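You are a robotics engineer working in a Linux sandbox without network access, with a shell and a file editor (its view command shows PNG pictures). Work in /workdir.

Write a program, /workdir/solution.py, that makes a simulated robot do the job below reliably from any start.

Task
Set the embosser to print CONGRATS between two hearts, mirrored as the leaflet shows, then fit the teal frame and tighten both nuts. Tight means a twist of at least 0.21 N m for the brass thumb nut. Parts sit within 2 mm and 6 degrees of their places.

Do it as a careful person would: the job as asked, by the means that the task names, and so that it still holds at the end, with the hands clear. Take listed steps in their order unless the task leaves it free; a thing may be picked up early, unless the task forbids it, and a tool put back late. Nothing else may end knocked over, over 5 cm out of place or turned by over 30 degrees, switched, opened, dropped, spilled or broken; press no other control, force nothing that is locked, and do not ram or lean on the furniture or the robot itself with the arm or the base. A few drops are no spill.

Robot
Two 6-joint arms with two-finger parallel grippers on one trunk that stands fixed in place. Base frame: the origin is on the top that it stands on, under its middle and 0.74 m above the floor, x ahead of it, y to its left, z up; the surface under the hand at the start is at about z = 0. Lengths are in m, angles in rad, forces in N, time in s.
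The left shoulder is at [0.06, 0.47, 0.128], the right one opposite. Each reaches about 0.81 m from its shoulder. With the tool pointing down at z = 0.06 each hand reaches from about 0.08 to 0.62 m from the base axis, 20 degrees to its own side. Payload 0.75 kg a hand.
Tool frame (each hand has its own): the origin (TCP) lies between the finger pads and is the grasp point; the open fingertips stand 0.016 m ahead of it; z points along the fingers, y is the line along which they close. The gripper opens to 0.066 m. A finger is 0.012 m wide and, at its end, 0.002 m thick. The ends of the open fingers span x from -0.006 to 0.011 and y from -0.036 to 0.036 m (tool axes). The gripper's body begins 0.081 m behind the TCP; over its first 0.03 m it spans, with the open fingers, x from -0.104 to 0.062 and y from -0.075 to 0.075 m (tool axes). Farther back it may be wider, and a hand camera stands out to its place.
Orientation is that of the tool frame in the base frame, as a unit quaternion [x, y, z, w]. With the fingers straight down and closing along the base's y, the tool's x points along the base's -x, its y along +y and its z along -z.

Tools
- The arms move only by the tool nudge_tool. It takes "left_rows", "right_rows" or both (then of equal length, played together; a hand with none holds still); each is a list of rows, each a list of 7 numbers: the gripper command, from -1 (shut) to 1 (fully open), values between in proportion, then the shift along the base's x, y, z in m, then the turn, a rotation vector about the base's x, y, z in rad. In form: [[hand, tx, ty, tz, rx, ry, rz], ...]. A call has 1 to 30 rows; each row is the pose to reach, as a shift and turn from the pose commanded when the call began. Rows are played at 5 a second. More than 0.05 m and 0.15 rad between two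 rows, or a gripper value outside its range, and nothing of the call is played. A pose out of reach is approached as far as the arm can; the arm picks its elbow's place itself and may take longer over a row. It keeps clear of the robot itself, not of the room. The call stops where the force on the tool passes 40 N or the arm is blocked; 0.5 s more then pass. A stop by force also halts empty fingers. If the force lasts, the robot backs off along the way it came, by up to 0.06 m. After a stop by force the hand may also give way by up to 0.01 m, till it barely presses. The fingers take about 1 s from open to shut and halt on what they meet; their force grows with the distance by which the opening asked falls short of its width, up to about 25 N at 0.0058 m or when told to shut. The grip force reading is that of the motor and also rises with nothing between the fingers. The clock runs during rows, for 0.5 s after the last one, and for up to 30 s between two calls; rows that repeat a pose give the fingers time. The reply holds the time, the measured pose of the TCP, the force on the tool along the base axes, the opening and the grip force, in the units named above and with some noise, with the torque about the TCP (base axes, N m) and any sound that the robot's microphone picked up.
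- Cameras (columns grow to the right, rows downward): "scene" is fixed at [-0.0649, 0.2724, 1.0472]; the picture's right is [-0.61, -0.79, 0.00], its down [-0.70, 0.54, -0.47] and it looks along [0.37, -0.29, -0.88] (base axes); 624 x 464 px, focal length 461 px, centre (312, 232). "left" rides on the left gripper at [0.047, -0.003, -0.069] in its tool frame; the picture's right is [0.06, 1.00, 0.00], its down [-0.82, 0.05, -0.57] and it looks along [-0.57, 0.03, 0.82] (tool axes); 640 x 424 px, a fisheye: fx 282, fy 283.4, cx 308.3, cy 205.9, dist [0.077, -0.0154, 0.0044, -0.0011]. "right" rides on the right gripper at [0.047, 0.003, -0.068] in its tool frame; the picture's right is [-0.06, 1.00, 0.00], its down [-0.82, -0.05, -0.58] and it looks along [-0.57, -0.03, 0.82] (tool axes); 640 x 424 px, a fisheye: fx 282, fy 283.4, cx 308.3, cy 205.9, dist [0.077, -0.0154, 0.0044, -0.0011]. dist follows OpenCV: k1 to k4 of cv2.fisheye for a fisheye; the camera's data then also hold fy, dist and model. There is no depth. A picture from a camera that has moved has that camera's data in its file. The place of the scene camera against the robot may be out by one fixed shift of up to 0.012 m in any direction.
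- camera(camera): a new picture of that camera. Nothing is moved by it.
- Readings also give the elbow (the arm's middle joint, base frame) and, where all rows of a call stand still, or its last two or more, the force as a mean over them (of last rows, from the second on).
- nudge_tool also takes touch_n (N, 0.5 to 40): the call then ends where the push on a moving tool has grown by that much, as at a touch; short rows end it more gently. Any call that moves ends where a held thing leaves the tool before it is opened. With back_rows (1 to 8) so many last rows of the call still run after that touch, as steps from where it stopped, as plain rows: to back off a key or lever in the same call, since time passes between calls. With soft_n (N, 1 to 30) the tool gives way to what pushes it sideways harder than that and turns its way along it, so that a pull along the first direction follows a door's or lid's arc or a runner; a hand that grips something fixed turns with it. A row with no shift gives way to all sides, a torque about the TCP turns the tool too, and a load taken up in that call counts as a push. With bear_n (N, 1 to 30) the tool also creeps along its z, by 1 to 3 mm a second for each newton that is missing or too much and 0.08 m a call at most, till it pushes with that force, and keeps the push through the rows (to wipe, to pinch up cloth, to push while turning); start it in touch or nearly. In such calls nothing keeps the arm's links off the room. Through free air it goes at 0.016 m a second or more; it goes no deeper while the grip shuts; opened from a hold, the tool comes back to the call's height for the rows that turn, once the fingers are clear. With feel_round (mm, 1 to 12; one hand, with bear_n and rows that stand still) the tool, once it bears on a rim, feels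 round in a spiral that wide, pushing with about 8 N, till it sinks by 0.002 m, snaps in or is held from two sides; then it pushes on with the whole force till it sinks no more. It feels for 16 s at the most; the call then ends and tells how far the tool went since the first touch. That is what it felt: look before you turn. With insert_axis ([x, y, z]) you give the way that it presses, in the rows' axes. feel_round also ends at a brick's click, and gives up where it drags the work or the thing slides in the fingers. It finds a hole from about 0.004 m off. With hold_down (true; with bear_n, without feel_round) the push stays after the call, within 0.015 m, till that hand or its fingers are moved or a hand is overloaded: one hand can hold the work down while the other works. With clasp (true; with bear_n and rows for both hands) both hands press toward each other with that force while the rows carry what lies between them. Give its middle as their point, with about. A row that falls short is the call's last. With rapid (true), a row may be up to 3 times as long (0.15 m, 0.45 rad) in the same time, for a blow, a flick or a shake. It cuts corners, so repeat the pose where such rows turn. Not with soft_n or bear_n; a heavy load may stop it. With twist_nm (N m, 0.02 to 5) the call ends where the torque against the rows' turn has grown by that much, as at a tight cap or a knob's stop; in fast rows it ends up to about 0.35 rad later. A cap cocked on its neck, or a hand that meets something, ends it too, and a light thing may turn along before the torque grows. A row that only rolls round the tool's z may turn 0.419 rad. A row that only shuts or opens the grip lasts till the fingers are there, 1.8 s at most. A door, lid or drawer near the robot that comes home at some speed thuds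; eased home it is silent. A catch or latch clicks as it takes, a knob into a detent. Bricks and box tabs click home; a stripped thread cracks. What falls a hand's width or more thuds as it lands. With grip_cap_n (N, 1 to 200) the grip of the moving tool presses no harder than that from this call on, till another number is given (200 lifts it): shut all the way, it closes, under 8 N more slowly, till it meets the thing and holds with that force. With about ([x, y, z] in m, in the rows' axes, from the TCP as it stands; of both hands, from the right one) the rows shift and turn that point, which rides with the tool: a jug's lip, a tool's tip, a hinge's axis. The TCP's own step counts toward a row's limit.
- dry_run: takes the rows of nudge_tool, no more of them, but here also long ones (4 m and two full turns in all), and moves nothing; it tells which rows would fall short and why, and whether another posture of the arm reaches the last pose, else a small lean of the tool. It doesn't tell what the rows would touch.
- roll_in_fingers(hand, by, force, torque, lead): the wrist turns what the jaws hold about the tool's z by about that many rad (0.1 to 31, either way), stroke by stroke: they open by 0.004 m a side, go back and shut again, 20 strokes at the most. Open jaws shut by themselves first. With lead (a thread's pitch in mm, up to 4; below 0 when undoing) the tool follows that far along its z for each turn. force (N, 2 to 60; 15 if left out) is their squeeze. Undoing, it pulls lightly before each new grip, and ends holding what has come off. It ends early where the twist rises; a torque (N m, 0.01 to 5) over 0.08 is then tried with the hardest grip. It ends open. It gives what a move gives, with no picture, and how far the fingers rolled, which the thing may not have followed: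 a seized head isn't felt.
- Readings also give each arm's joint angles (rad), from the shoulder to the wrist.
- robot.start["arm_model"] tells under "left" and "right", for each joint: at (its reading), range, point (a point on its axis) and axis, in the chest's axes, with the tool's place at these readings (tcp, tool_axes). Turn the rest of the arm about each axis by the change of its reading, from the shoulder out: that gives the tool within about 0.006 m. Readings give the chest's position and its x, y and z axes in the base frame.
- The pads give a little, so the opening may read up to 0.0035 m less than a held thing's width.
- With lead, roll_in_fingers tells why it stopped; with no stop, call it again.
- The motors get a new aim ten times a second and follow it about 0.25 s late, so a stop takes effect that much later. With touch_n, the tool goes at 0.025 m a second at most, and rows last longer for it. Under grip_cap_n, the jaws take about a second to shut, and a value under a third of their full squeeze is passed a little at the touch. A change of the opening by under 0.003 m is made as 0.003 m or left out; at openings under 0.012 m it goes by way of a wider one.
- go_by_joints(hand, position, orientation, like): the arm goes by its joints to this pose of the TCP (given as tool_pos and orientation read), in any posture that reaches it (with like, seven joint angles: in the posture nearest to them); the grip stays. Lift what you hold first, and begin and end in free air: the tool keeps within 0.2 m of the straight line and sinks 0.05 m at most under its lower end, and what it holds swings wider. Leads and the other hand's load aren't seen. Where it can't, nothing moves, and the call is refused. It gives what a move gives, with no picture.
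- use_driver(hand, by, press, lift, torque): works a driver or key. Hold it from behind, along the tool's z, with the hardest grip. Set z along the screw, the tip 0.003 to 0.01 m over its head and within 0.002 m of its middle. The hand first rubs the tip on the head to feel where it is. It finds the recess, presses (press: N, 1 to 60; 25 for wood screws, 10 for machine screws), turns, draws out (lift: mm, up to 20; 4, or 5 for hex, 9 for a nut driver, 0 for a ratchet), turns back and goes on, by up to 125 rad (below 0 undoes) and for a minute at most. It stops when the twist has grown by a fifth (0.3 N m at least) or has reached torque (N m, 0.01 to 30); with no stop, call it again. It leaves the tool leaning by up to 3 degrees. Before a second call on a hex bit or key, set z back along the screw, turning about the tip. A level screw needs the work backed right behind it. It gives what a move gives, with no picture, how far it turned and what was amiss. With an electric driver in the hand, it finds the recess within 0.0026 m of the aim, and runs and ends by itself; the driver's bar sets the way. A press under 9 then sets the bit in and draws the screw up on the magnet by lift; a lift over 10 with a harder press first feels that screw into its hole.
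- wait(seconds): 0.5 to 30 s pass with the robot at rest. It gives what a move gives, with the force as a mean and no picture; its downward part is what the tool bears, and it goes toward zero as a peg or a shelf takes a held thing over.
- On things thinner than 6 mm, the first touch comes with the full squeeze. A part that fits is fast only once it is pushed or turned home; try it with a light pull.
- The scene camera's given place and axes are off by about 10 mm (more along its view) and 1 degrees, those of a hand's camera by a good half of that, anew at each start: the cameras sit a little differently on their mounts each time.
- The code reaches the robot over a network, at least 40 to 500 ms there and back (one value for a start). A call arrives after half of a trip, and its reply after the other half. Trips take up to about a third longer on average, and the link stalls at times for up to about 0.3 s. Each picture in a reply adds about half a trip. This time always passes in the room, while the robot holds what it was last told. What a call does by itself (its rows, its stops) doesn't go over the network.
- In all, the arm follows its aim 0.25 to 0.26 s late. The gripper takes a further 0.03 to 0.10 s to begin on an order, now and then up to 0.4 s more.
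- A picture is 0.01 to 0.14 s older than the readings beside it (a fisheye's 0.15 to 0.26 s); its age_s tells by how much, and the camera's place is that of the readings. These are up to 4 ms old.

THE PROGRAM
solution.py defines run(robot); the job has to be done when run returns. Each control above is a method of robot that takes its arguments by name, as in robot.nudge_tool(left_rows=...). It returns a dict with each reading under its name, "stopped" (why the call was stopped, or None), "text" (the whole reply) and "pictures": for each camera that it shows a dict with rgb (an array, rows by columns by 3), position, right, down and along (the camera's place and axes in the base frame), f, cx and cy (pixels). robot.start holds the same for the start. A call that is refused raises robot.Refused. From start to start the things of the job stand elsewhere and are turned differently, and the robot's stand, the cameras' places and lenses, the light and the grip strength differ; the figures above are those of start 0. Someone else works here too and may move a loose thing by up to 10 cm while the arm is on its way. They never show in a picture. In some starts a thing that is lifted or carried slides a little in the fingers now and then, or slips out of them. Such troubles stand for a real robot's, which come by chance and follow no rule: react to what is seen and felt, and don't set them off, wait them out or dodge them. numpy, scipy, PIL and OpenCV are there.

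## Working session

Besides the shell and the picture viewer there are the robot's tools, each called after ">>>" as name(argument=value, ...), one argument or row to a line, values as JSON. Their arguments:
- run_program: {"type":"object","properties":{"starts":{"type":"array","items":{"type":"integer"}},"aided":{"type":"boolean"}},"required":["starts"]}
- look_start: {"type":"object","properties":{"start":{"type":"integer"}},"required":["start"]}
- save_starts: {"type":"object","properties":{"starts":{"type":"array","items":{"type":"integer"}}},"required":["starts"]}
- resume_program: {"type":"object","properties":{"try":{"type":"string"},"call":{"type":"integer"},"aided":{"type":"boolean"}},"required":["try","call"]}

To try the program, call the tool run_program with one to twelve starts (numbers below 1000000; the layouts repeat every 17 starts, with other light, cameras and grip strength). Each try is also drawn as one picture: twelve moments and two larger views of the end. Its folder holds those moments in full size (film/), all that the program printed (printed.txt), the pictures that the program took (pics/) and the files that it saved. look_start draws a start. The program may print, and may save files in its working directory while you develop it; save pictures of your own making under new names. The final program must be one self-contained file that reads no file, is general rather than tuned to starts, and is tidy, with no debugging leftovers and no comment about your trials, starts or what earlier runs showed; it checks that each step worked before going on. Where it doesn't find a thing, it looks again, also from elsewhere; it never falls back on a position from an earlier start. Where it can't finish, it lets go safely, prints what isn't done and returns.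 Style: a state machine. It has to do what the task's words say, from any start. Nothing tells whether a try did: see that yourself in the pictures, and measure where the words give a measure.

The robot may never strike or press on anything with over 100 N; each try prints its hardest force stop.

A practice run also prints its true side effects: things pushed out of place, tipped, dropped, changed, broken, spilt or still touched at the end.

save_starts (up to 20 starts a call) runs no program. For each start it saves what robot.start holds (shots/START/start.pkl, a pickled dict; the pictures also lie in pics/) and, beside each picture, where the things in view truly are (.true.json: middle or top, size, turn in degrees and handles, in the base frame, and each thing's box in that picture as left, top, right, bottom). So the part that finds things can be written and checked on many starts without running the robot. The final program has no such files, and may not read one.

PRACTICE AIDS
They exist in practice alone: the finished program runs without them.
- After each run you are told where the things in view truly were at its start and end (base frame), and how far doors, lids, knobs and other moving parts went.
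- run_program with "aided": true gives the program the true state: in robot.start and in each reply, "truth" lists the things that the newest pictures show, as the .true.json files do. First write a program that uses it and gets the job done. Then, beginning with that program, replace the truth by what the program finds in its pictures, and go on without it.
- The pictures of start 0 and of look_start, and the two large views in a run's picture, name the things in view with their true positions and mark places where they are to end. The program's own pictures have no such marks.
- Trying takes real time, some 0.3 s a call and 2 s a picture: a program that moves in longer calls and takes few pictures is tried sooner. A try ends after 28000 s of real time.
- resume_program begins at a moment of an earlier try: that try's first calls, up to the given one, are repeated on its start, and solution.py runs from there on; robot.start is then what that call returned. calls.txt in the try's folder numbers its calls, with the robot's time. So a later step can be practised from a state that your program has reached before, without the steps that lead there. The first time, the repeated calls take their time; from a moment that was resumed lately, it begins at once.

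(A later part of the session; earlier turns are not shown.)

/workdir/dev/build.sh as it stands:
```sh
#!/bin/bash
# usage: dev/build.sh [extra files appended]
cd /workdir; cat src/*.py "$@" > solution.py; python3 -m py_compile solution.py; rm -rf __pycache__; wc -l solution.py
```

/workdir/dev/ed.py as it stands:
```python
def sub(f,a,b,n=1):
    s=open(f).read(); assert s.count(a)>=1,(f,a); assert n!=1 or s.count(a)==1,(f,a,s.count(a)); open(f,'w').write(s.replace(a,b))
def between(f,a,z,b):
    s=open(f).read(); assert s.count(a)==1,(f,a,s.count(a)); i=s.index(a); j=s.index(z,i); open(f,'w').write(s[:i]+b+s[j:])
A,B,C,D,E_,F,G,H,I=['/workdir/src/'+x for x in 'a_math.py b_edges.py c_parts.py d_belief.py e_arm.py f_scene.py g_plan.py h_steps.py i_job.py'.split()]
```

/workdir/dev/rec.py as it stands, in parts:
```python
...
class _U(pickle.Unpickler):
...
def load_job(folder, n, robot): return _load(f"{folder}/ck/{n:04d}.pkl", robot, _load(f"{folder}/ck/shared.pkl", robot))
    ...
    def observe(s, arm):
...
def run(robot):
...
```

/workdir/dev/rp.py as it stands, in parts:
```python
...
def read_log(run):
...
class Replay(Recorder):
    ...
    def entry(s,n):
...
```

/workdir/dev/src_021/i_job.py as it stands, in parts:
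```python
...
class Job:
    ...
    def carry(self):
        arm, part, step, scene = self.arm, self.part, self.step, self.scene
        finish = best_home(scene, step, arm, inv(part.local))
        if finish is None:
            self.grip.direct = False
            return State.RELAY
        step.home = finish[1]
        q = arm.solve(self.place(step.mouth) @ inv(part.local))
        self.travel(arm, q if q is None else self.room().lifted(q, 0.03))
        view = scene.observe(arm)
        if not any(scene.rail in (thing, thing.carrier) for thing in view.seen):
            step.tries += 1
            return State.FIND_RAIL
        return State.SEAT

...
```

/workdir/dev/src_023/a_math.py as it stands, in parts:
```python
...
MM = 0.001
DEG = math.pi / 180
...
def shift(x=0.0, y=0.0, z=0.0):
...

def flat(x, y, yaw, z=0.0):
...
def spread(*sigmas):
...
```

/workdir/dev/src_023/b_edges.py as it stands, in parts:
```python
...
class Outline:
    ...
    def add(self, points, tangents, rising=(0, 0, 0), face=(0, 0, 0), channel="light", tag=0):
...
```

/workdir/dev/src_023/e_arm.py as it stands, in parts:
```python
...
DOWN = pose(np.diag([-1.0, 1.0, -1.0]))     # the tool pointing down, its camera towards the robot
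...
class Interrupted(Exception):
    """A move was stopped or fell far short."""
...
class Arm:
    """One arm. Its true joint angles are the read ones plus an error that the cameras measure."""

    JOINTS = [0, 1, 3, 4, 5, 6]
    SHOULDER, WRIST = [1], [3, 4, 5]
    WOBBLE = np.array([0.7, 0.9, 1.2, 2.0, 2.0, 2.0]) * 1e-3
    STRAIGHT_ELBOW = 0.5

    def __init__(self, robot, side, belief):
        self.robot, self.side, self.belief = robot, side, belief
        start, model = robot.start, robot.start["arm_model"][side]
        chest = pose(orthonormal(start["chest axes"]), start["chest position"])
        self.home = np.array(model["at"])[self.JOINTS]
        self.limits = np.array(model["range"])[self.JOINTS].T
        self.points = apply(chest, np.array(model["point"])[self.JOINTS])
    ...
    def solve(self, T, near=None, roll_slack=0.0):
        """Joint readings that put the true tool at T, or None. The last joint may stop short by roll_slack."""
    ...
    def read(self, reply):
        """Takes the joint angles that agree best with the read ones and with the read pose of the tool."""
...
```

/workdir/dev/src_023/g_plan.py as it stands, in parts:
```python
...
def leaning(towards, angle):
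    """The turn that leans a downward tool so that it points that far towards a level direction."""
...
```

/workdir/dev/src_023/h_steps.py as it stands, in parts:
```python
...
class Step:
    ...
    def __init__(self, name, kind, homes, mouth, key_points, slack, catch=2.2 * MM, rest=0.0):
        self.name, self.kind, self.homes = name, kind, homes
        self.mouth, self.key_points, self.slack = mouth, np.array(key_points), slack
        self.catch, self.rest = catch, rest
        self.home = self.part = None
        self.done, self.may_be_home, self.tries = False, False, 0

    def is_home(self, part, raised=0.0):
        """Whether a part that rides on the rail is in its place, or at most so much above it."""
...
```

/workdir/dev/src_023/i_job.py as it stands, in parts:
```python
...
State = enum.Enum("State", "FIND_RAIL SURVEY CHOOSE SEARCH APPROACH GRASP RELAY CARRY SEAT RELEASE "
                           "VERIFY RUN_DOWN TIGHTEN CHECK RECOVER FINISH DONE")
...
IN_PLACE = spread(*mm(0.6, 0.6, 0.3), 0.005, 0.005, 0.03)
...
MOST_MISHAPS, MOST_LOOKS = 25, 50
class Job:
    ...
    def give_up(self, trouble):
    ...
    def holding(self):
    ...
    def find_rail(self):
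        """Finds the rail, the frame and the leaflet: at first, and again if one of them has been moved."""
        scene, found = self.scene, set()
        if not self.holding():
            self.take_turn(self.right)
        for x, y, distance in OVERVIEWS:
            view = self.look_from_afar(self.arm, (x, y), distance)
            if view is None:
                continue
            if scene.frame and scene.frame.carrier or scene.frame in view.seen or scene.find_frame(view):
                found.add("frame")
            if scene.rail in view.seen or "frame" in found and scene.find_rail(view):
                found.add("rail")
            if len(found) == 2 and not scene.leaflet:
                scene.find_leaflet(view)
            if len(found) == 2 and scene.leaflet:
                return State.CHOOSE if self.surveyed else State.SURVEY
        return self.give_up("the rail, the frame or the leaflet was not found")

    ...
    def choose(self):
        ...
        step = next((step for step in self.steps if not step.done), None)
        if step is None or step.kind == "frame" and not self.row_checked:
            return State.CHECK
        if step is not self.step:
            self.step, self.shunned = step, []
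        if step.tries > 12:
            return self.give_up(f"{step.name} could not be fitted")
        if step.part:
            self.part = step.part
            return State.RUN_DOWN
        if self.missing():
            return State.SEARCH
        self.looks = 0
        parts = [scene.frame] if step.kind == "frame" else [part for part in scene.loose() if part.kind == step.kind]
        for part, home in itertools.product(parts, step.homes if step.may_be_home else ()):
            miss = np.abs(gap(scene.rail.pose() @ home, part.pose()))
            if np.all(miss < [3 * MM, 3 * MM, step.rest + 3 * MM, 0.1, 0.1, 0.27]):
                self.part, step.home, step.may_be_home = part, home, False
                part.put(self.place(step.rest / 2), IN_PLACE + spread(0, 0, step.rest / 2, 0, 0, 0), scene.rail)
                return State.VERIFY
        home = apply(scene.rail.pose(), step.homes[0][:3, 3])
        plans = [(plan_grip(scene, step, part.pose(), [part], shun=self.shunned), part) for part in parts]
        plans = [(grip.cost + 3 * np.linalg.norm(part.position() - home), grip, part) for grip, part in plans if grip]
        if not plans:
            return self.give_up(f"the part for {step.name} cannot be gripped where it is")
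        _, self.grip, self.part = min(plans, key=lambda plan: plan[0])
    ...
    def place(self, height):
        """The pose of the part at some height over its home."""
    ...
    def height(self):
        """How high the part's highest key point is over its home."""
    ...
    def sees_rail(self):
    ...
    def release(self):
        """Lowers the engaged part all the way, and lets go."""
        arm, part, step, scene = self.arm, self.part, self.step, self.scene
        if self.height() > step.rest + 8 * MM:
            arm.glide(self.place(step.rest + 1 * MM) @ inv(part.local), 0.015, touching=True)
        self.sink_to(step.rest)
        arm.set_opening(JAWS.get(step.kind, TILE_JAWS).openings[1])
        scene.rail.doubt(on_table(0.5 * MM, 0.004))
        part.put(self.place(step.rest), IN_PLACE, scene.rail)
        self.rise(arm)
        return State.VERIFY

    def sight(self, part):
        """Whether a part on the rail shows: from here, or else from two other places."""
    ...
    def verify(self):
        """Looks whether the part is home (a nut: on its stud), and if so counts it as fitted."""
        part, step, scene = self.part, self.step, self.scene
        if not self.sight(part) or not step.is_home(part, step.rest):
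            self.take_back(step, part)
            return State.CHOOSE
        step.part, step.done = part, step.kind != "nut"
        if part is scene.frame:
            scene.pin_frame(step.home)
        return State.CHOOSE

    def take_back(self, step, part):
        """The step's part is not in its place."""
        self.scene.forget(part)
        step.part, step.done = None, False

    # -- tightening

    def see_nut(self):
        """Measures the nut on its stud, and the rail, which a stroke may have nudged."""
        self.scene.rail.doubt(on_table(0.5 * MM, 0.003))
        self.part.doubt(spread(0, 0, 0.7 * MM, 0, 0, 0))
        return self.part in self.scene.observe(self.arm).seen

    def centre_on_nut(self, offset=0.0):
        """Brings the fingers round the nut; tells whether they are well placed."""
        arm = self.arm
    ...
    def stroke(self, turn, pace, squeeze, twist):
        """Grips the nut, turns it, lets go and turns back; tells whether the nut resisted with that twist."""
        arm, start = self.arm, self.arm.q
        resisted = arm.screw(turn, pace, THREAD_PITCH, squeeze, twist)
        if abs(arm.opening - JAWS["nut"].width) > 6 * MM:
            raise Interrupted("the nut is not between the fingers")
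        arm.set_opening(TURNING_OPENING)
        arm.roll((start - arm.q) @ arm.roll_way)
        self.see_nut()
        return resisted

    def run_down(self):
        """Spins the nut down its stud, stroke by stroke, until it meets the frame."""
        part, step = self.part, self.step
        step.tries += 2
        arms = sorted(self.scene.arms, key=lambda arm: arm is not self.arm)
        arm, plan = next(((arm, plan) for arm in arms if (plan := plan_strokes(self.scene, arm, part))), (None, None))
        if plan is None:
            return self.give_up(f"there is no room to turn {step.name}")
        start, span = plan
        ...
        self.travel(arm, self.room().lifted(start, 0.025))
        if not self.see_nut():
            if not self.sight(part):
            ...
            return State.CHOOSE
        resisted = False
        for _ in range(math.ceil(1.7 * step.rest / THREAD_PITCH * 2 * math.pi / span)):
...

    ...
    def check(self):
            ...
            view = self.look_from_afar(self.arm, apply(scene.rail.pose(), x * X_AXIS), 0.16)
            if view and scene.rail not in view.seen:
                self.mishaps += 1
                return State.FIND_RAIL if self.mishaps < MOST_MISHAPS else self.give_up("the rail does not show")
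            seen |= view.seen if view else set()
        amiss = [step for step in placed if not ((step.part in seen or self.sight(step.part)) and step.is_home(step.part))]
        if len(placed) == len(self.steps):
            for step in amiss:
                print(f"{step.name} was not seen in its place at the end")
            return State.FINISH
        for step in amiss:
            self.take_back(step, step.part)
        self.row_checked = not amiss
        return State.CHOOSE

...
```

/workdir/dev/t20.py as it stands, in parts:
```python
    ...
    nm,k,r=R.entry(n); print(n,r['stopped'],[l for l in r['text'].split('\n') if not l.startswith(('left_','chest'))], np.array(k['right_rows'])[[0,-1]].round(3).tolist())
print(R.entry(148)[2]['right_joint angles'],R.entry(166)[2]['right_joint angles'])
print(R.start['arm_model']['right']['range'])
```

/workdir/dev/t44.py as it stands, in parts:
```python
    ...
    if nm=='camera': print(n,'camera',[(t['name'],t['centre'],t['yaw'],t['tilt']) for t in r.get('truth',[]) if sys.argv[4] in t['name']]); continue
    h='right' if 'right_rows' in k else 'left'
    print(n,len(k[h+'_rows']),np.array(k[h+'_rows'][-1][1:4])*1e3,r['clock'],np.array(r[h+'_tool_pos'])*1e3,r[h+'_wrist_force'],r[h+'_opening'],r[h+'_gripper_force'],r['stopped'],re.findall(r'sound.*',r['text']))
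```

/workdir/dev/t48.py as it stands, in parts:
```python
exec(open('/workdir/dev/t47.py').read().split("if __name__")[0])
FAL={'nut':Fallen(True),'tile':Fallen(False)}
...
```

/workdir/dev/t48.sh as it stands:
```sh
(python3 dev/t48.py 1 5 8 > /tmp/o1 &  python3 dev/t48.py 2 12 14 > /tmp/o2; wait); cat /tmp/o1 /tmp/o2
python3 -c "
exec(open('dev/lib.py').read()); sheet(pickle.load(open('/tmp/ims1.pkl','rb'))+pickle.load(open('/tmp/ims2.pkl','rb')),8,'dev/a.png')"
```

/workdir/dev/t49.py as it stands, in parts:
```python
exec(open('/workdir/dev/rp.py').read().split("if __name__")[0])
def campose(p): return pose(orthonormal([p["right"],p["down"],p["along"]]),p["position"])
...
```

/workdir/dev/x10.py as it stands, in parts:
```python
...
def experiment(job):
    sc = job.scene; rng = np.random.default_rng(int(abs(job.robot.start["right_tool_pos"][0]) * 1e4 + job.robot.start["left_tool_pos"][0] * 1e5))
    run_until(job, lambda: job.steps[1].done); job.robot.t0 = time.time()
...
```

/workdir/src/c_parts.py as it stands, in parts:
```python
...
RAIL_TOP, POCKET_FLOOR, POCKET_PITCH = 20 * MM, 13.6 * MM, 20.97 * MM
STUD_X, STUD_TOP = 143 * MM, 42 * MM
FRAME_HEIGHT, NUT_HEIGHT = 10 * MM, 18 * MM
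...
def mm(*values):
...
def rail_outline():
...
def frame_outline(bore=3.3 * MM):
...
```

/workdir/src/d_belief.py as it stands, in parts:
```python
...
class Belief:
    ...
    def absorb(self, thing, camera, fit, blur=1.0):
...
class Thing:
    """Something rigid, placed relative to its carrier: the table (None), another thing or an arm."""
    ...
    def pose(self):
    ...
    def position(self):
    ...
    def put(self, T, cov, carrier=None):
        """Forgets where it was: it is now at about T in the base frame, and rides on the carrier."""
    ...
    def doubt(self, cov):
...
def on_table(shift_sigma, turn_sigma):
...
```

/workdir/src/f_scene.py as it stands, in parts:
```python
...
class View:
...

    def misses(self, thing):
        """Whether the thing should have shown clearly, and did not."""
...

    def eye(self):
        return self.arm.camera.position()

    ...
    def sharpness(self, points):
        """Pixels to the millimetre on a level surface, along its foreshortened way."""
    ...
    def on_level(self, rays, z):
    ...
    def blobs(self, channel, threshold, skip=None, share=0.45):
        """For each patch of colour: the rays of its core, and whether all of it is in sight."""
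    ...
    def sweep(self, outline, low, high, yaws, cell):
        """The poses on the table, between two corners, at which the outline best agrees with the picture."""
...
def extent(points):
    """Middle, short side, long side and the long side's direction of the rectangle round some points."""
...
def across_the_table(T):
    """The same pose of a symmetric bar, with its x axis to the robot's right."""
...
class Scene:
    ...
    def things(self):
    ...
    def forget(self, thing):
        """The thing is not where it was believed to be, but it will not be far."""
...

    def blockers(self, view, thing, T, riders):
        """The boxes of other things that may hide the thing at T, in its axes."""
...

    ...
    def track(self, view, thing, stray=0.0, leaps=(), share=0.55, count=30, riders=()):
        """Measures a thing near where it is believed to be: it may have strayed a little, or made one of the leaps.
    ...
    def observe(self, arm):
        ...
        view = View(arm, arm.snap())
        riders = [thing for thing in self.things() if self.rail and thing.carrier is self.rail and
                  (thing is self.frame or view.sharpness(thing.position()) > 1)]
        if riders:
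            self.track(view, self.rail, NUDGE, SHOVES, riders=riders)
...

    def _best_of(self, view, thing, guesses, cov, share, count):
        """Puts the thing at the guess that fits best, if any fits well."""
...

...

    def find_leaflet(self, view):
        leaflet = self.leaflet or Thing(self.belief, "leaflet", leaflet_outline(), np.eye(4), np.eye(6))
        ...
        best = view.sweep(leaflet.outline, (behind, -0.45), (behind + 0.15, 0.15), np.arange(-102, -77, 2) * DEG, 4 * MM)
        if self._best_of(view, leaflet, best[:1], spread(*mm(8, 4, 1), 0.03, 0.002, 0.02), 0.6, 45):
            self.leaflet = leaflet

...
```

View /workdir/dev/a.png

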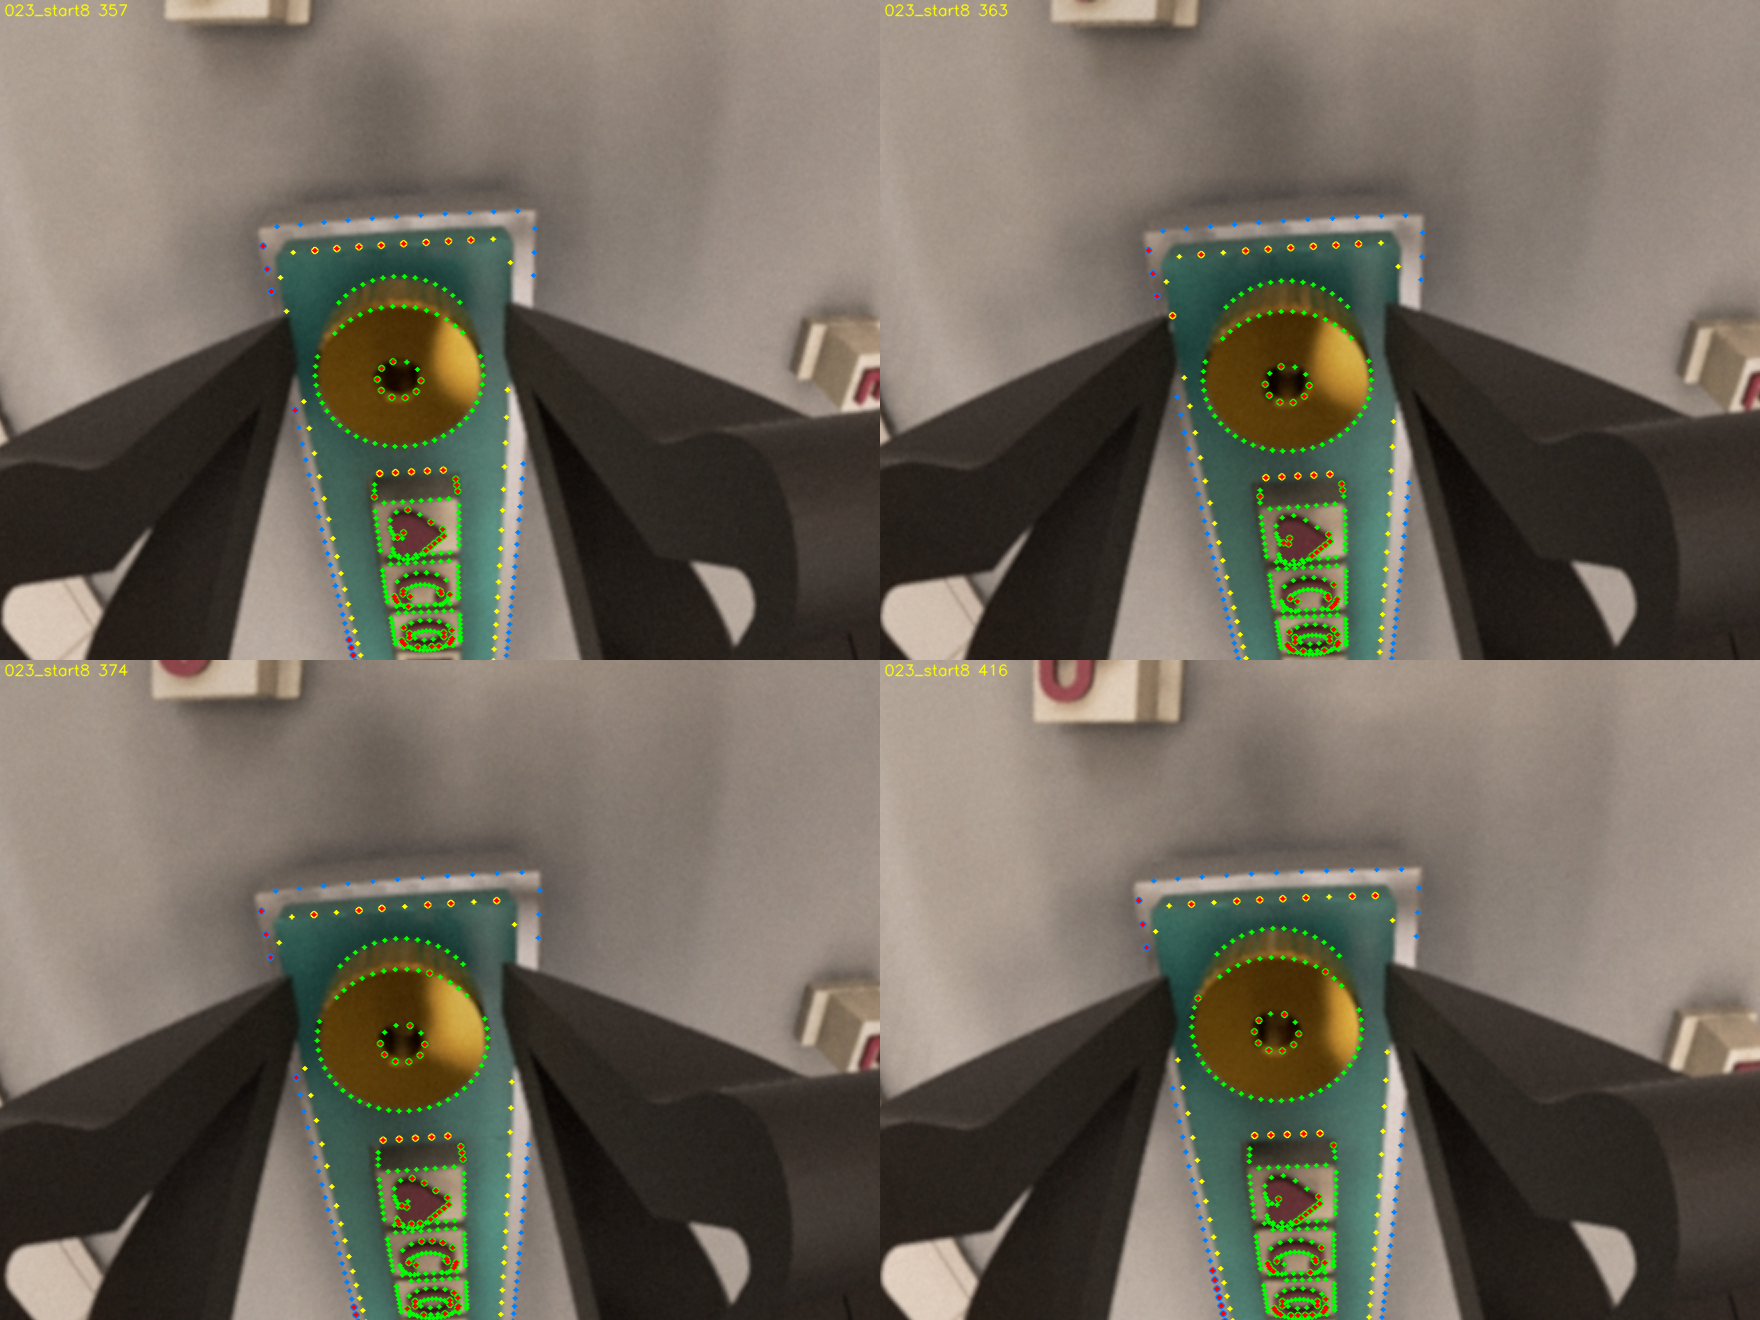

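```bash
cd /workdir; cat > /tmp/e1.py <<'EOF'
exec(open('/workdir/dev/ed.py').read())
sub(E_,"STRAIGHT_ELBOW = 0.5","STRAIGHT_ELBOW = 0.3")
sub(H,"self.done, self.may_be_home, self.tries = False, False, 0","self.may_be_home = self.verified = self.done = False\n        self.tries = 0")
sub(I,'''        scene, found = self.scene, set()
        if not self.holding():''','''        scene, found = self.scene, set()
        self.mishaps += 1
        if self.mishaps > MOST_MISHAPS:
            return self.give_up("the rail or the frame was lost from sight too often")
        if not self.holding():''')
sub(I,'''            self.part = step.part
            return State.RUN_DOWN''','''            self.part = step.part
            return State.RUN_DOWN if step.verified else State.VERIFY''')
sub(I,"self.part, step.home, step.may_be_home = part, home, False","self.part, step.part, step.home, step.may_be_home = part, part, home, False")
sub(I,'''        part.put(self.place(step.rest), IN_PLACE, scene.rail)
''','''        part.put(self.place(step.rest), IN_PLACE, scene.rail)
        step.part = part
''')
between(I,"        if not self.sight(part) or not step.is_home(part, step.rest):","        if part is scene.frame:",'''        sighted = self.sight(part)
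        if not sighted and not self.sees_rail():
            return State.FIND_RAIL
        if not sighted or not step.is_home(part, step.rest):
            self.take_back(step)
            return State.CHOOSE
        step.verified, step.done = True, step.kind != "nut"
''')
between(I,"    def take_back(self, step, part):","    # -- tightening",'''    def take_back(self, step):
        """The step's part is not in its place."""
        self.scene.forget(step.part)
        step.part, step.verified, step.done = None, False, False

''')
sub(I,'''        self.part.doubt(spread(0, 0, 0.7 * MM, 0, 0, 0))
        return self.part in self.scene.observe(self.arm).seen
''','''        self.part.doubt(spread(0, 0, 0.7 * MM, 0, 0, 0))
        if self.part not in self.scene.observe(self.arm).seen:
            self.step.verified = False
            raise Interrupted("the nut does not show on its stud")
''')
sub(I,'''        step.tries += 2
        arms''','''        step.tries += 1
        arms''')
between(I,"        if not self.see_nut():","        resisted = False","        self.see_nut()\n")
between(I,"            if view and scene.rail not in view.seen:","        self.row_checked = not amiss",'''            if view and scene.rail not in view.seen:
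                return State.FIND_RAIL
            seen |= view.seen if view else set()
        amiss = [step for step in placed if not ((step.part in seen or self.sight(step.part)) and step.is_home(step.part))]
        if len(placed) == len(self.steps):
            names = ", ".join(step.name for step in amiss)
            return self.give_up(f"not seen in its place at the end: {names}") if amiss else State.FINISH
        for step in amiss:
            self.take_back(step)
''')
between(F,"    def misses(self, thing):","    def eye(self):","")
between(F,"    def _best_of(self","    def find_leaflet",'''    def _best_of(self, view, thing, guesses, share, count):
        """Puts the thing at the guess (a pose and a doubt) that fits best, if any fits well."""
        before, riders, fits = thing.pose(), self.riders(view, thing), []
        for guess, cov in guesses:
            thing.put(guess, cov)
            fits.append((self.fit(view, thing, starts=300, riders=riders), guess, cov))
        fits = [entry for entry in fits if entry[0] and entry[0].share > share and entry[0].count > count]
        if not fits:
            thing.put(before, on_table(0.01, 0.05))
            return False
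        enough = 0.97 * max(fit.count * fit.share for fit, _, _ in fits)
        fit, guess, cov = next(entry for entry in fits if entry[0].count * entry[0].share >= enough)
        thing.put(guess, 4 * cov)
        self.belief.absorb(thing, view.arm.camera, fit, 4 if riders else 1)
        self.track(view, thing)
        return True

    # -- finding the large things

    @staticmethod
    def _teal_bars(view, z):
        """The poses that the frame may have, if it lies at this height."""
        for rays, whole in view.blobs("teal", 0.3):
            middle, width, length, yaw = extent(view.on_level(rays, z + FRAME_HEIGHT))
            if 0.03 < width < 0.085 and 0.22 < length < 0.42:
                slack = 0 if whole else max(0.32 - length, 0) / 2
                yield from (across_the_table(flat(*middle, yaw, z) @ shift(x)) for x in {-slack, 0, slack})

    def find_frame(self, view):
        """At first the frame lies on the table. If it is lost later, it may lie on other things, and tilted."""
        frame = self.frame or Thing(self.belief, "frame", frame_outline(), np.eye(4), np.eye(6))
        level, tilted = on_table(0.02, 0.06), spread(0.02, 0.02, 0.01, 0.12, 0.06, 0.06)
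        ways = [(0, level), (RAIL_TOP, level), (RAIL_TOP, tilted), (STUD_TOP, tilted)][:4 if self.frame else 1]
        if self._best_of(view, frame, [(T, cov) for z, cov in ways for T in self._teal_bars(view, z)], 0.65, 80):
            self.frame = frame
            return True
        return False

    def find_rail(self, view):
        rail = self.rail or Thing(self.belief, "rail", rail_outline(), np.eye(4), np.eye(6))
        if self.frame.carrier is rail:
            guesses = [(T @ shift(z=-RAIL_TOP), on_table(0.02, 0.06)) for T in self._teal_bars(view, RAIL_TOP)]
        else:
            best = view.sweep(rail.outline, (0.1, -0.5), (0.58, 0.2), np.arange(-120, -59, 2) * DEG, 2 * MM)[0]
            guesses = [(best @ shift(k * POCKET_PITCH), on_table(3 * MM, 0.02)) for k in (-1, 0, 1)]
        if self._best_of(view, rail, guesses, 0.65, 100):
            self.rail = rail
            return True
        return False

''')
sub(F,"if self._best_of(view, leaflet, best[:1], spread(*mm(8, 4, 1), 0.03, 0.002, 0.02), 0.6, 45):","if self._best_of(view, leaflet, [(best[0], spread(*mm(8, 4, 1), 0.03, 0.002, 0.02))], 0.6, 45):")
sub(F,'''        riders = [thing for thing in self.things() if self.rail and thing.carrier is self.rail and
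                  (thing is self.frame or view.sharpness(thing.position()) > 1)]
''','''        riders = self.riders(view, self.rail) if self.rail else []
''')
sub(F,'''    def blockers(self, view''','''    def riders(self, view, carrier):
        """The things that ride on the carrier and are large enough in the picture to be measured."""
        return [thing for thing in self.things()
                if thing.carrier is carrier and (thing is self.frame or view.sharpness(thing.position()) > 1)]

    def blockers(self, view''')
EOF
python3 /tmp/e1.py; grep -n "take_back\|see_nut" src/*.py
sed -i 's/split("if __name__")\[0\])$/split("\\nif __name__")[0])/' dev/t48.py; head -1 dev/t48.py
cat > dev/x11.py <<'EOF'
RESUME=("/workdir/runs/023_start2", 441)
def _upgrade(job):
    for s in job.steps: s.verified = bool(s.part)
def experiment(job):
    _upgrade(job); job.run()
EOF
dev/build.sh dev/rec.py dev/x11.py; ls runs/023_start2/ck | tail -5; ls runs/023_start4/ck | tail -4
```

```text
src/i_job.py:352:            self.take_back(step)
src/i_job.py:359:    def take_back(self, step):
src/i_job.py:366:    def see_nut(self):
src/i_job.py:392:        self.see_nut()
src/i_job.py:407:        self.see_nut()
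src/i_job.py:445:            self.take_back(step)
exec(open('/workdir/dev/t47.py').read().split("\nif __name__")[0])
2180 solution.py
0388.pkl
0433.pkl
0438.pkl
0441.pkl
shared.pkl
0337.pkl
0342.pkl
0346.pkl
shared.pkl
```

```bash
cd /workdir; (bash dev/t48.sh > /tmp/t48.out 2>&1 &) ; echo started
```

```text
started
```

>>> resume_program(
  try="023_start2",
  call=441,
  aided=true,
)

```text
start 2: the program ran to its end; ended at 1110 s after 81 calls; force stops 0; side effects: none; picture: runs/026_start2/film.png
truly, at the start (base frame, m): embosser rail middle [0.401, -0.161, 0.021], turned -99.0 degrees; heart tile middle [0.242, 0.044, 0.013], turned 11.0 degrees; letter c tile middle [0.24, -0.204, 0.013], turned 9.0 degrees; letter o tile middle [0.504, -0.404, 0.013], turned -119.0 degrees; letter n tile middle [0.56, 0.083, 0.013], turned -43.0 degrees; letter g tile middle [0.217, -0.058, 0.013], turned 122.0 degrees; letter r tile middle [0.414, -0.444, 0.013], turned -101.0 degrees; letter a tile middle [0.306, -0.225, 0.013], turned -9.0 degrees; letter t tile middle [0.38, -0.38, 0.013], turned -116.0 degrees; letter s tile middle [0.463, 0.088, 0.013], turned 12.0 degrees; heart tile middle [0.331, -0.462, 0.013], turned 115.0 degrees; clamp frame middle [0.493, -0.195, 0.005], turned -90.0 degrees; brass thumb nut middle [0.505, 0.053, 0.009], turned -86.0 degrees; brass thumb nut middle [0.516, -0.474, 0.009], turned 28.0 degrees; spacer sleeve middle [0.479, 0.184, 0.066], turned -90.0 degrees; brass bush middle [0.417, 0.184, 0.027], turned -90.0 degrees
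truly, at the end (base frame, m): embosser rail middle [0.398, -0.16, 0.021], turned -100.0 degrees; heart tile middle [0.414, -0.067, 0.027], turned -100.0 degrees; letter c tile middle [0.385, -0.232, 0.027], turned -100.0 degrees; letter o tile middle [0.389, -0.212, 0.027], turned -100.0 degrees; letter n tile middle [0.392, -0.191, 0.027], turned -100.0 degrees; letter g tile middle [0.396, -0.171, 0.027], turned -100.0 degrees; letter r tile middle [0.4, -0.15, 0.027], turned -100.0 degrees; letter a tile middle [0.403, -0.129, 0.027], turned -100.0 degrees; letter t tile middle [0.407, -0.109, 0.027], turned -100.0 degrees; letter s tile middle [0.411, -0.088, 0.027], turned 80.0 degrees; heart tile middle [0.381, -0.253, 0.027], turned -100.0 degrees; clamp frame middle [0.398, -0.16, 0.025], turned -100.0 degrees; brass thumb nut middle [0.328, -0.014, 0.009], turned -80.0 degrees; brass thumb nut middle [0.373, -0.301, 0.039], turned -175.0 degrees; bearing plate middle [0.293, 0.425, 0.005], turned -90.0 degrees; letter e tile middle [0.288, -0.315, 0.013], turned -86.0 degrees
truly, parts that move: pink fudge box inner wall turns from 90 (shut) to 0 (open) degrees: -0 at the start, -0 to -0 on the way, -0 at the end
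SEAT: the right arm cannot reach
CARRY: the right arm cannot reach
CARRY: the right arm cannot reach
CARRY: the right arm cannot reach
CARRY: the right arm cannot reach
CARRY: the right arm cannot reach
CARRY: the right arm cannot reach
CARRY: the right arm cannot reach
CARRY: the right arm cannot reach
CARRY: the right arm cannot reach
CARRY: the right arm cannot reach
CARRY: the right arm cannot reach
CARRY: the right arm cannot reach
CARRY: the right arm cannot reach
CARRY: the right arm cannot reach
CARRY: the right arm cannot reach
CARRY: the right arm cannot reach
CARRY: the right arm cannot reach
CARRY: the right arm cannot reach
CARRY: the right arm cannot reach
CARRY: the right arm cannot reach
CARRY: the right arm cannot reach
CARRY: the right arm cannot reach
CARRY: the right arm cannot reach
CARRY: the right arm cannot reach
not done: the left nut
too many moves were stopped
errors [array([ 0.5,  0.2, -0.8,  2.1, -2.4, -0.6]), array([-1.5, -0.6,  0.5,  0.3,  1.5, -1.6])] clock 1110.0
```

```bash
cd /workdir; head -40 runs/026_start2/trace.txt | cut -c1-200; cat /tmp/t48.out | cut -c1-170
```

```text
441 t=0 choose the left nut left
441 t=0 relay the left nut left
   pic 443 left frame:18/21! nut:55/62 parts EP held [-1.7  1.2 -2.  12.2 11.7  0. ]
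447 t=996 choose the left nut left
   grip right [334.9  -4.4   0. ] direct True cost 4.4 open 0.046 q [1.03, 0.77, 1.08, -0.04, 1.34, 0.01] cpu 1.4
447 t=996 approach the left nut left
   pic 452 right rail:17/17 frame:21/21! ♥:56/61 T:44/51 S:74/78 parts EP[n]
452 t=1015 grasp the left nut right
   opening 0.027
455 t=1023 choose the left nut right
455 t=1023 carry the left nut right
   pic 458 right rail:103/105 frame:68/74 ♥:35/43 T:66/72 nut:52/57 S:68/72 parts EP held [-0.5 -0.8 -0.7 -0.4  3.3  0. ]
458 t=1030 seat the left nut right
   pic 460 right rail:92/105 frame:68/80 ♥:51/60 T:71/72 nut:48/57 S:68/72 parts EP held [-0.5 -0.8 -0.8  0.3  4.   0. ]
   turn 461 [1.  9.5 0.1] got [ 0.1  3.2 -2.7  2.2 10.3  0.1] at [-0.7 -0.7 17.6 -4.6  1.9 -0.7]
   turn 462 [16.8] got [ -0.2 -17.9  39.5   0.2 -21.    1.4] at [-0.3 -0.3 16.4 -4.3  1.5 -2.1]
   pic 463 right rail:86/101 frame:69/86 ♥:56/67 T:66/71 nut:48/57 S:59/72 parts EP held [-0.5 -0.8 -0.8  1.2  2.8  0. ]
   turn 464 [10.1] got [  0.2   5.6 -11.5  -0.1   4.3  -1.1] at [ 1.6  0.1 12.3 -0.3 -2.   0.2]
   pic 465 right rail:87/102 frame:72/86 ♥:57/67 T:68/71 nut:48/57 S:63/72 parts EP held [-0.5 -0.7 -0.8  1.9  2.2  0. ]
   turn 466 [-6.5] got [  0.2   8.3 -26.8  -1.9  10.9  -0.3] at [ 0.7 -0.3 15.2 -3.3  5.3 -0.7]
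   STOP the right arm cannot reach
466 t=1043 recover the left nut right
   pic 469 right rail:100/108 frame:71/75 ♥:12/23! T:65/72 nut:52/57 S:71/73 parts EP held [-0.5 -0.8 -0.7  2.2  1.7  0. ]
469 t=1046 choose the left nut right
469 t=1046 carry the left nut right
   STOP the right arm cannot reach
469 t=1046 recover the left nut right
   pic 471 right rail:100/108 frame:72/75 ♥:10/22! T:67/72 nut:52/57 S:72/74 parts EP held [-0.5 -0.8 -0.7  2.5  1.5  0. ]
471 t=1048 choose the left nut right
471 t=1048 carry the left nut right
   STOP the right arm cannot reach
471 t=1048 recover the left nut right
   pic 473 right rail:101/108 frame:72/75 ♥:8/22! T:66/72 nut:52/57 S:72/74 parts EP held [-0.5 -0.8 -0.7  2.5  1.4  0. ]
473 t=1049 choose the left nut right
473 t=1049 carry the left nut right
   STOP the right arm cannot reach
473 t=1049 recover the left nut right
   pic 475 right rail:102/108 frame:73/75 ♥:7/22! T:68/73 nut:52/57 S:70/73 parts EP held [-0.5 -0.8 -0.7  2.7  1.8  0. ]
475 t=1051 choose the left nut right
475 t=1051 carry the left nut right
5 107 tile true None est 8 z 16 score 132 alt 128 ['72/83', '70/83', '58/83'] first 0.98 cpu 3
5 107 tile true 0 est 8 z 35 score 124 alt 110 ['74/83', '68/83', '41/59'] first 0.89 cpu 3
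5 107 tile true 0 est 7 z 33 score 126 alt 110 ['65/78', '68/78', '43/52'] first 0.90 cpu 4
5 125 tile true None est 157 z 11 score 94 alt 91 ['56/68', '48/73', '54/67'] first 0.83 cpu 5
5 125 tile true 0 est 13 z 33 score 112 alt 99 ['65/74', '57/80', '57/75'] first 0.88 cpu 5
5 125 tile true 0 est 18 z 25 score 136 alt 118 ['73/82', '50/83', '69/74'] first 0.89 cpu 4
5 145 tile true 104 est 118 z 13 score 117 alt 106 ['65/70', '70/75'] first 0.88 cpu 3
5 145 tile true None est 66 z 19 score 3 alt 0 ['20/58', '7/49', '2/8'] first 0.34 cpu 3
5 165 tile true None est 24 z 12 score 79 alt 73 ['64/83', '26/38', '58/83'] first 0.77 cpu 3
5 165 tile true None est 24 z 28 score 76 alt 67 ['60/78', '29/41', '56/83'] first 0.81 cpu 4
5 165 tile true None est 155 z 20 score 81 alt 74 ['51/59', '26/35', '49/64'] first 0.86 cpu 4
5 216 tile true None est 155 z 28 score 46 alt 37 ['49/63', '4/59', '32/45'] first 0.78 cpu 4
5 216 tile true None est 63 z 16 score 3 alt 3 ['22/61', '6/55'] first 0.36 cpu 3
5 266 nut true None est 91 z 26 score 47 alt 12 ['46/77', '46/79', '46/81'] first 0.60 cpu 1
5 266 nut true 135 est 137 z 12 score 110 alt 108 ['68/86', '58/86', '68/87'] first 0.79 cpu 1
5 266 tile true None est 97 z 7 score 71 alt 65 ['48/67', '33/58', '60/78'] first 0.74 cpu 3
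8 89 tile true 90 est 77 z 10 score 147 alt 118 ['68/74', '65/76', '59/70'] first 0.94 cpu 5
8 104 tile true 90 est 87 z 9 score 122 alt 89 ['64/73', '39/48', '54/58'] first 0.88 cpu 3
8 104 tile true None est 24 z 18 score 97 alt 92 ['61/83', '52/70', '60/78'] first 0.76 cpu 3
8 104 tile true 90 est 92 z 30 score 114 alt 97 ['58/73', '50/65', '65/76'] first 0.80 cpu 4
8 104 tile true 90 est 92 z 29 score 124 alt 93 ['61/74', '53/65', '65/76'] first 0.82 cpu 4
8 119 tile true 90 est 143 z 9 score 46 alt 46 ['44/56', '40/58'] first 0.82 cpu 4
8 119 tile true 165 est 175 z 14 score 171 alt 91 ['56/64', '64/64', '64/64'] first 0.95 cpu 5
8 138 tile true 104 est 77 z 14 score 46 alt 41 ['63/74'] first 0.85 cpu 4
8 138 tile true 90 est 90 z 30 score 56 alt 37 ['65/74', '6/6'] first 0.88 cpu 4
8 171 tile true 104 est 33 z 12 score 68 alt 62 ['53/60', '57/83'] first 0.88 cpu 4
8 171 tile true 90 est 93 z 10 score 115 alt 85 ['59/76', '64/83', '66/83'] first 0.86 cpu 3
8 190 tile true None est 67 z 9 score 61 alt 57 ['51/68', '58/78'] first 0.79 cpu 3
8 190 tile true 90 est 98 z 9 score 124 alt 104 ['68/80', '48/67', '56/59'] first 0.94 cpu 3
8 190 tile true None est 138 z 14 score 9 alt 6 ['28/50', '4/20'] first 0.56 cpu 2
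8 224 tile true 104 est 101 z 13 score 206 alt 151 ['72/72', '74/75', '66/68'] first 0.97 cpu 3
8 243 nut true 46 est 49 z 11 score 99 alt 61 ['57/73', '51/74', '61/75'] first 0.78 cpu 1
8 243 tile true None est 157 z 7 score 56 alt 51 ['44/69', '38/69', '50/69'] first 0.65 cpu 4
8 243 tile true None est 58 z 11 score 0 alt 0 ['9/71', '4/73'] first 0.13 cpu 4
12 133 tile true None est 5 z 14 score 133 alt 124 ['66/83', '57/69', '71/83'] first 0.82 cpu 5
12 133 tile true 0 est 1 z 32 score 131 alt 110 ['46/57', '63/70', '62/69'] first 0.87 cpu 5
12 133 tile true 0 est 87 z 23 score 115 alt 105 ['64/78', '50/68', '59/68'] first 0.87 cpu 5
12 149 tile true None est 67 z 11 score 92 alt 84 ['51/70', '45/68', '62/73'] first 0.87 cpu 4
12 149 tile true 0 est 61 z 36 score 94 alt 91 ['48/60', '55/70', '48/61'] first 0.81 cpu 4
12 149 tile true 0 est 14 z 28 score 77 alt 75 ['51/67', '50/83', '57/79'] first 0.76 cpu 4
12 149 tile true 90 est 90 z 8 score 107 alt 71 ['76/83', '47/49'] first 0.92 cpu 2
12 164 tile true 90 est 90 z 9 score 107 alt 56 ['67/73', '61/67'] first 0.92 cpu 3
12 182 tile true 90 est 90 z 9 score 159 alt 106 ['74/76', '65/69', '40/45'] first 0.97 cpu 3
12 218 tile true 90 est 92 z 7 score 208 alt 148 ['75/76', '66/68', '75/76'] first 0.99 cpu 3
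12 218 tile true None est 152 z 10 score 17 alt 14 ['38/57', '2/58', '2/41'] first 0.67 cpu 3
12 235 tile true 0 est 2 z 33 score 163 alt 111 ['75/78', '29/30', '74/78'] first 0.96 cpu 3
12 235 tile true 0 est 2 z 33 score 158 alt 107 ['74/78', '29/30', '73/78'] first 0.95 cpu 3
12 235 tile true 100 est 100 z 13 score 195 alt 84 ['68/73', '73/74', '71/74'] first 0.93 cpu 3
12 250 tile true 90 est 88 z 10 score 79 alt 47 ['53/56', '33/34'] first 0.95 cpu 3
12 265 tile true None est 18 z 9 score 30 alt 28 ['43/70', '15/37', '25/38'] first 0.71 cpu 2
14 91 nut true None est 68 z 14 score 57 alt 52 ['52/80', '61/80'] first 0.76 cpu 1
14 91 nut true None est 113 z 26 score 71 alt 47 ['61/79', '9/9', '55/80'] first 0.77 cpu 1
14 91 nut true None est 113 z 25 score 75 alt 49 ['63/79', '9/9', '55/80'] first 0.80 cpu 1
14 91 nut true None est 120 z 15 score 63 alt 63 ['63/79', '53/80'] first 0.80 cpu 1
14 91 nut true None est 120 z 18 score 71 alt 62 ['65/79', '56/80'] first 0.82 cpu 1
14 107 nut true None est 65 z 10 score 59 alt 51 ['57/78', '13/23', '53/78'] first 0.73 cpu 1
14 107 nut true None est 65 z 24 score 76 alt 72 ['62/78', '14/26', '59/79'] first 0.79 cpu 1
14 107 nut true None est 59 z 14 score 69 alt 56 ['57/80', '63/79'] first 0.76 cpu 1
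14 107 tile true None est 164 z 12 score 122 alt 116 ['55/64', '53/64', '57/64'] first 0.92 cpu 3
14 107 tile true 21 est 19 z 29 score 163 alt 138 ['69/78', '66/78', '72/78'] first 0.90 cpu 3
14 107 tile true 21 est 90 z 22 score 117 alt 115 ['65/78', '52/66', '58/70'] first 0.97 cpu 3
14 140 tile true 90 est 76 z 7 score 176 alt 151 ['74/79', '51/53', '68/70'] first 0.94 cpu 3
14 155 tile true 90 est 16 z 2 score 174 alt 149 ['76/83', '62/74', '77/83'] first 0.97 cpu 3
14 155 tile true None est 117 z 15 score 90 alt 78 ['65/74', '60/74'] first 0.88 cpu 3
14 155 tile true 21 est 146 z 34 score 93 alt 85 ['59/64', '53/59'] first 0.92 cpu 3
14 155 tile true 21 est 171 z 23 score 78 alt 77 ['56/72', '61/72'] first 0.88 cpu 3
14 155 tile true None est 103 z 6 score 56 alt 54 ['61/80', '51/80'] first 0.84 cpu 3
14 155 tile true 21 est 77 z 28 score 62 alt 54 ['54/75', '54/68'] first 0.80 cpu 3
14 155 tile true None est 45 z 24 score 67 alt 63 ['57/83', '65/83'] first 0.77 cpu 3
14 207 nut true None est 123 z 11 score 12 alt 9 ['43/81'] first 0.53 cpu 0
14 207 tile true 104 est 16 z 16 score 30 alt 29 ['57/78'] first 0.73 cpu 2
14 207 tile true None est 126 z 12 score 8 alt 7 ['27/51', '1/9'] first 0.53 cpu 3
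14 224 tile true 90 est 90 z 9 score 162 alt 131 ['67/74', '56/60', '62/64'] first 0.91 cpu 3
```

```bash
cd /workdir; cat > dev/t50.py <<'EOF'
exec(open('/workdir/dev/rp.py').read().split("if __name__")[0])
np.set_printoptions(precision=3)
R=Replay('026_start2')
for n in range(453,467):
    nm,k,r=R.entry(n)
    if nm!='camera': print(n,np.array(r['right_joint angles']),np.array(r['right_tool_pos']),np.array(k['right_rows'][-1][1:]),r['text'][:110].replace('\n',' '))
job=load_job('/workdir/runs/026_start2',466,R); a=job.right
print(a.limits, np.linalg.norm(a.points[4]-a.home_pose[:3,3]))
nut=job.scene.rail.pose()@job.step.homes[0]
for lean in (0,2,4,6,12):
    T=shift(*nut[:3,3]+[0,0,.012])@leaning(nut[:3,3]-a.shoulder,lean*DEG)@shift(z=.008)@DOWN
    print(lean,a.solve(T,roll_slack=1))
EOF
python3 dev/t50.py; cat > dev/t51.py <<'EOF'
exec(open('/workdir/dev/rp.py').read().split("if __name__")[0])
for s in range(1,13):
    L=read_log(f'023_start{s}'); o={}
    for nm,k,r in L[1:]:
        for side in ('left','right'):
            if side+'_rows' in k and 'twist_nm' in k: o.setdefault(side,set()).add(round(r[side+'_joint angles'][3],1))
    print(s,{k:sorted(v) for k,v in o.items()})
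EOF
python3 dev/t51.py
```

```text
453 [ 1.033  0.761  0.     1.094 -0.035  1.34   0.012] [ 0.336 -0.021  0.021] [-0.005 -0.004 -0.051 -0.013  0.009 -0.009] clock: 1018.9 left_tool_pos: [0.3103, 0.4642, 0.2679] left_orientation: [-0.001, 1.0, 0.002, 0.011] left_wrist
454 [ 1.033  0.761  0.     1.1   -0.037  1.335  0.012] [ 0.335 -0.021  0.019] [0. 0. 0. 0. 0. 0.] clock: 1020.3 left_tool_pos: [0.3104, 0.4642, 0.268] left_orientation: [-0.001, 1.0, 0.002, 0.011] left_wrist_
455 [ 1.035  0.721  0.     1.026 -0.035  1.454  0.012] [ 0.335 -0.021  0.062] [ 0.003  0.002  0.06   0.03  -0.018 -0.005] clock: 1022.7 left_tool_pos: [0.3105, 0.4642, 0.2681] left_orientation: [-0.001, 1.0, 0.002, 0.011] left_wrist
456 [ 0.892  0.979  0.     0.431 -0.04   1.71   2.639] [ 0.432 -0.022  0.095] [ 0.096 -0.006  0.018  0.126 -0.024 -2.785] clock: 1029.6 left_tool_pos: [0.3105, 0.4641, 0.2684] left_orientation: [-0.002, 1.0, 0.002, 0.011] left_wrist
457 [ 0.892  0.979  0.     0.431 -0.04   1.71   2.639] [ 0.432 -0.022  0.094] [0. 0. 0. 0. 0. 0.] clock: 1030.4 left_tool_pos: [0.3105, 0.4641, 0.2684] left_orientation: [-0.002, 1.0, 0.002, 0.011] left_wrist
459 [ 0.892  1.094  0.     0.307 -0.045  1.778  2.635] [ 0.432 -0.022  0.065] [-0.004  0.003 -0.026 -0.043  0.03   0.019] clock: 1033.3 left_tool_pos: [0.3106, 0.4641, 0.2685] left_orientation: [-0.002, 1.0, 0.002, 0.011] left_wrist
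461 [ 0.894  1.096  0.     0.304 -0.042  1.789  2.635] [ 0.43  -0.023  0.063] [ 0.001 -0.003  0.003 -0.003  0.005 -0.01 ] clock: 1035.9 left_tool_pos: [0.3107, 0.4641, 0.2685] left_orientation: [-0.002, 1.0, 0.001, 0.011] left_wrist
462 [ 0.894  1.079  0.     0.344 -0.042  1.768  2.637] [ 0.43  -0.024  0.062] [-0.001 -0.001 -0.017 -0.021  0.018  0.   ] clock: 1037.5 left_tool_pos: [0.3107, 0.4642, 0.2685] left_orientation: [-0.002, 1.0, 0.001, 0.011] left_wrist
464 [ 0.894  1.084  0.     0.332 -0.042  1.772  2.635] [ 0.43  -0.023  0.062] [-0.    -0.     0.003  0.005 -0.004 -0.001] clock: 1040.0 left_tool_pos: [0.3107, 0.4642, 0.2685] left_orientation: [-0.002, 1.0, 0.001, 0.011] left_wrist
466 [ 0.894  1.093  0.     0.305 -0.044  1.782  2.635] [ 0.431 -0.022  0.065] [ 0.001  0.002  0.023  0.032 -0.025  0.001] clock: 1042.7 left_tool_pos: [0.3108, 0.4642, 0.2685] left_orientation: [-0.002, 1.0, 0.001, 0.011] left_wrist
[[-3.054 -1.815  0.035 -3.054 -1.833 -3.054]
 [ 3.054  1.222  3.107  3.054  2.199  3.054]] 0.1997394552911367
0 [ 0.889  1.081  0.382 -0.037  1.728  0.906]
2 [ 0.889  0.99   0.562 -0.037  1.605  0.906]
4 [ 0.889  0.931  0.678 -0.037  1.513  0.906]
6 [ 0.889  0.883  0.771 -0.037  1.433  0.906]
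12 [ 0.889  0.773  0.989 -0.037  1.22   0.905]
1 {'right': [2.1], 'left': [1.3]}
2 {'right': [1.9, 2.0]}
3 {'right': [1.8], 'left': [0.8, 0.9, 1.0, 1.1]}
4 {}
5 {'right': [1.4, 1.5, 2.2]}
6 {'right': [0.7, 1.9]}
7 {'right': [1.3, 1.4, 2.0, 2.1]}
8 {'right': [2.2], 'left': [1.1, 1.2]}
9 {'right': [1.3, 2.2]}
10 {'right': [2.0, 2.1], 'left': [0.6, 0.7, 0.8, 0.9]}
11 {'right': [1.8], 'left': [1.3]}
12 {'right': [2.0], 'left': [0.9, 1.0]}
```

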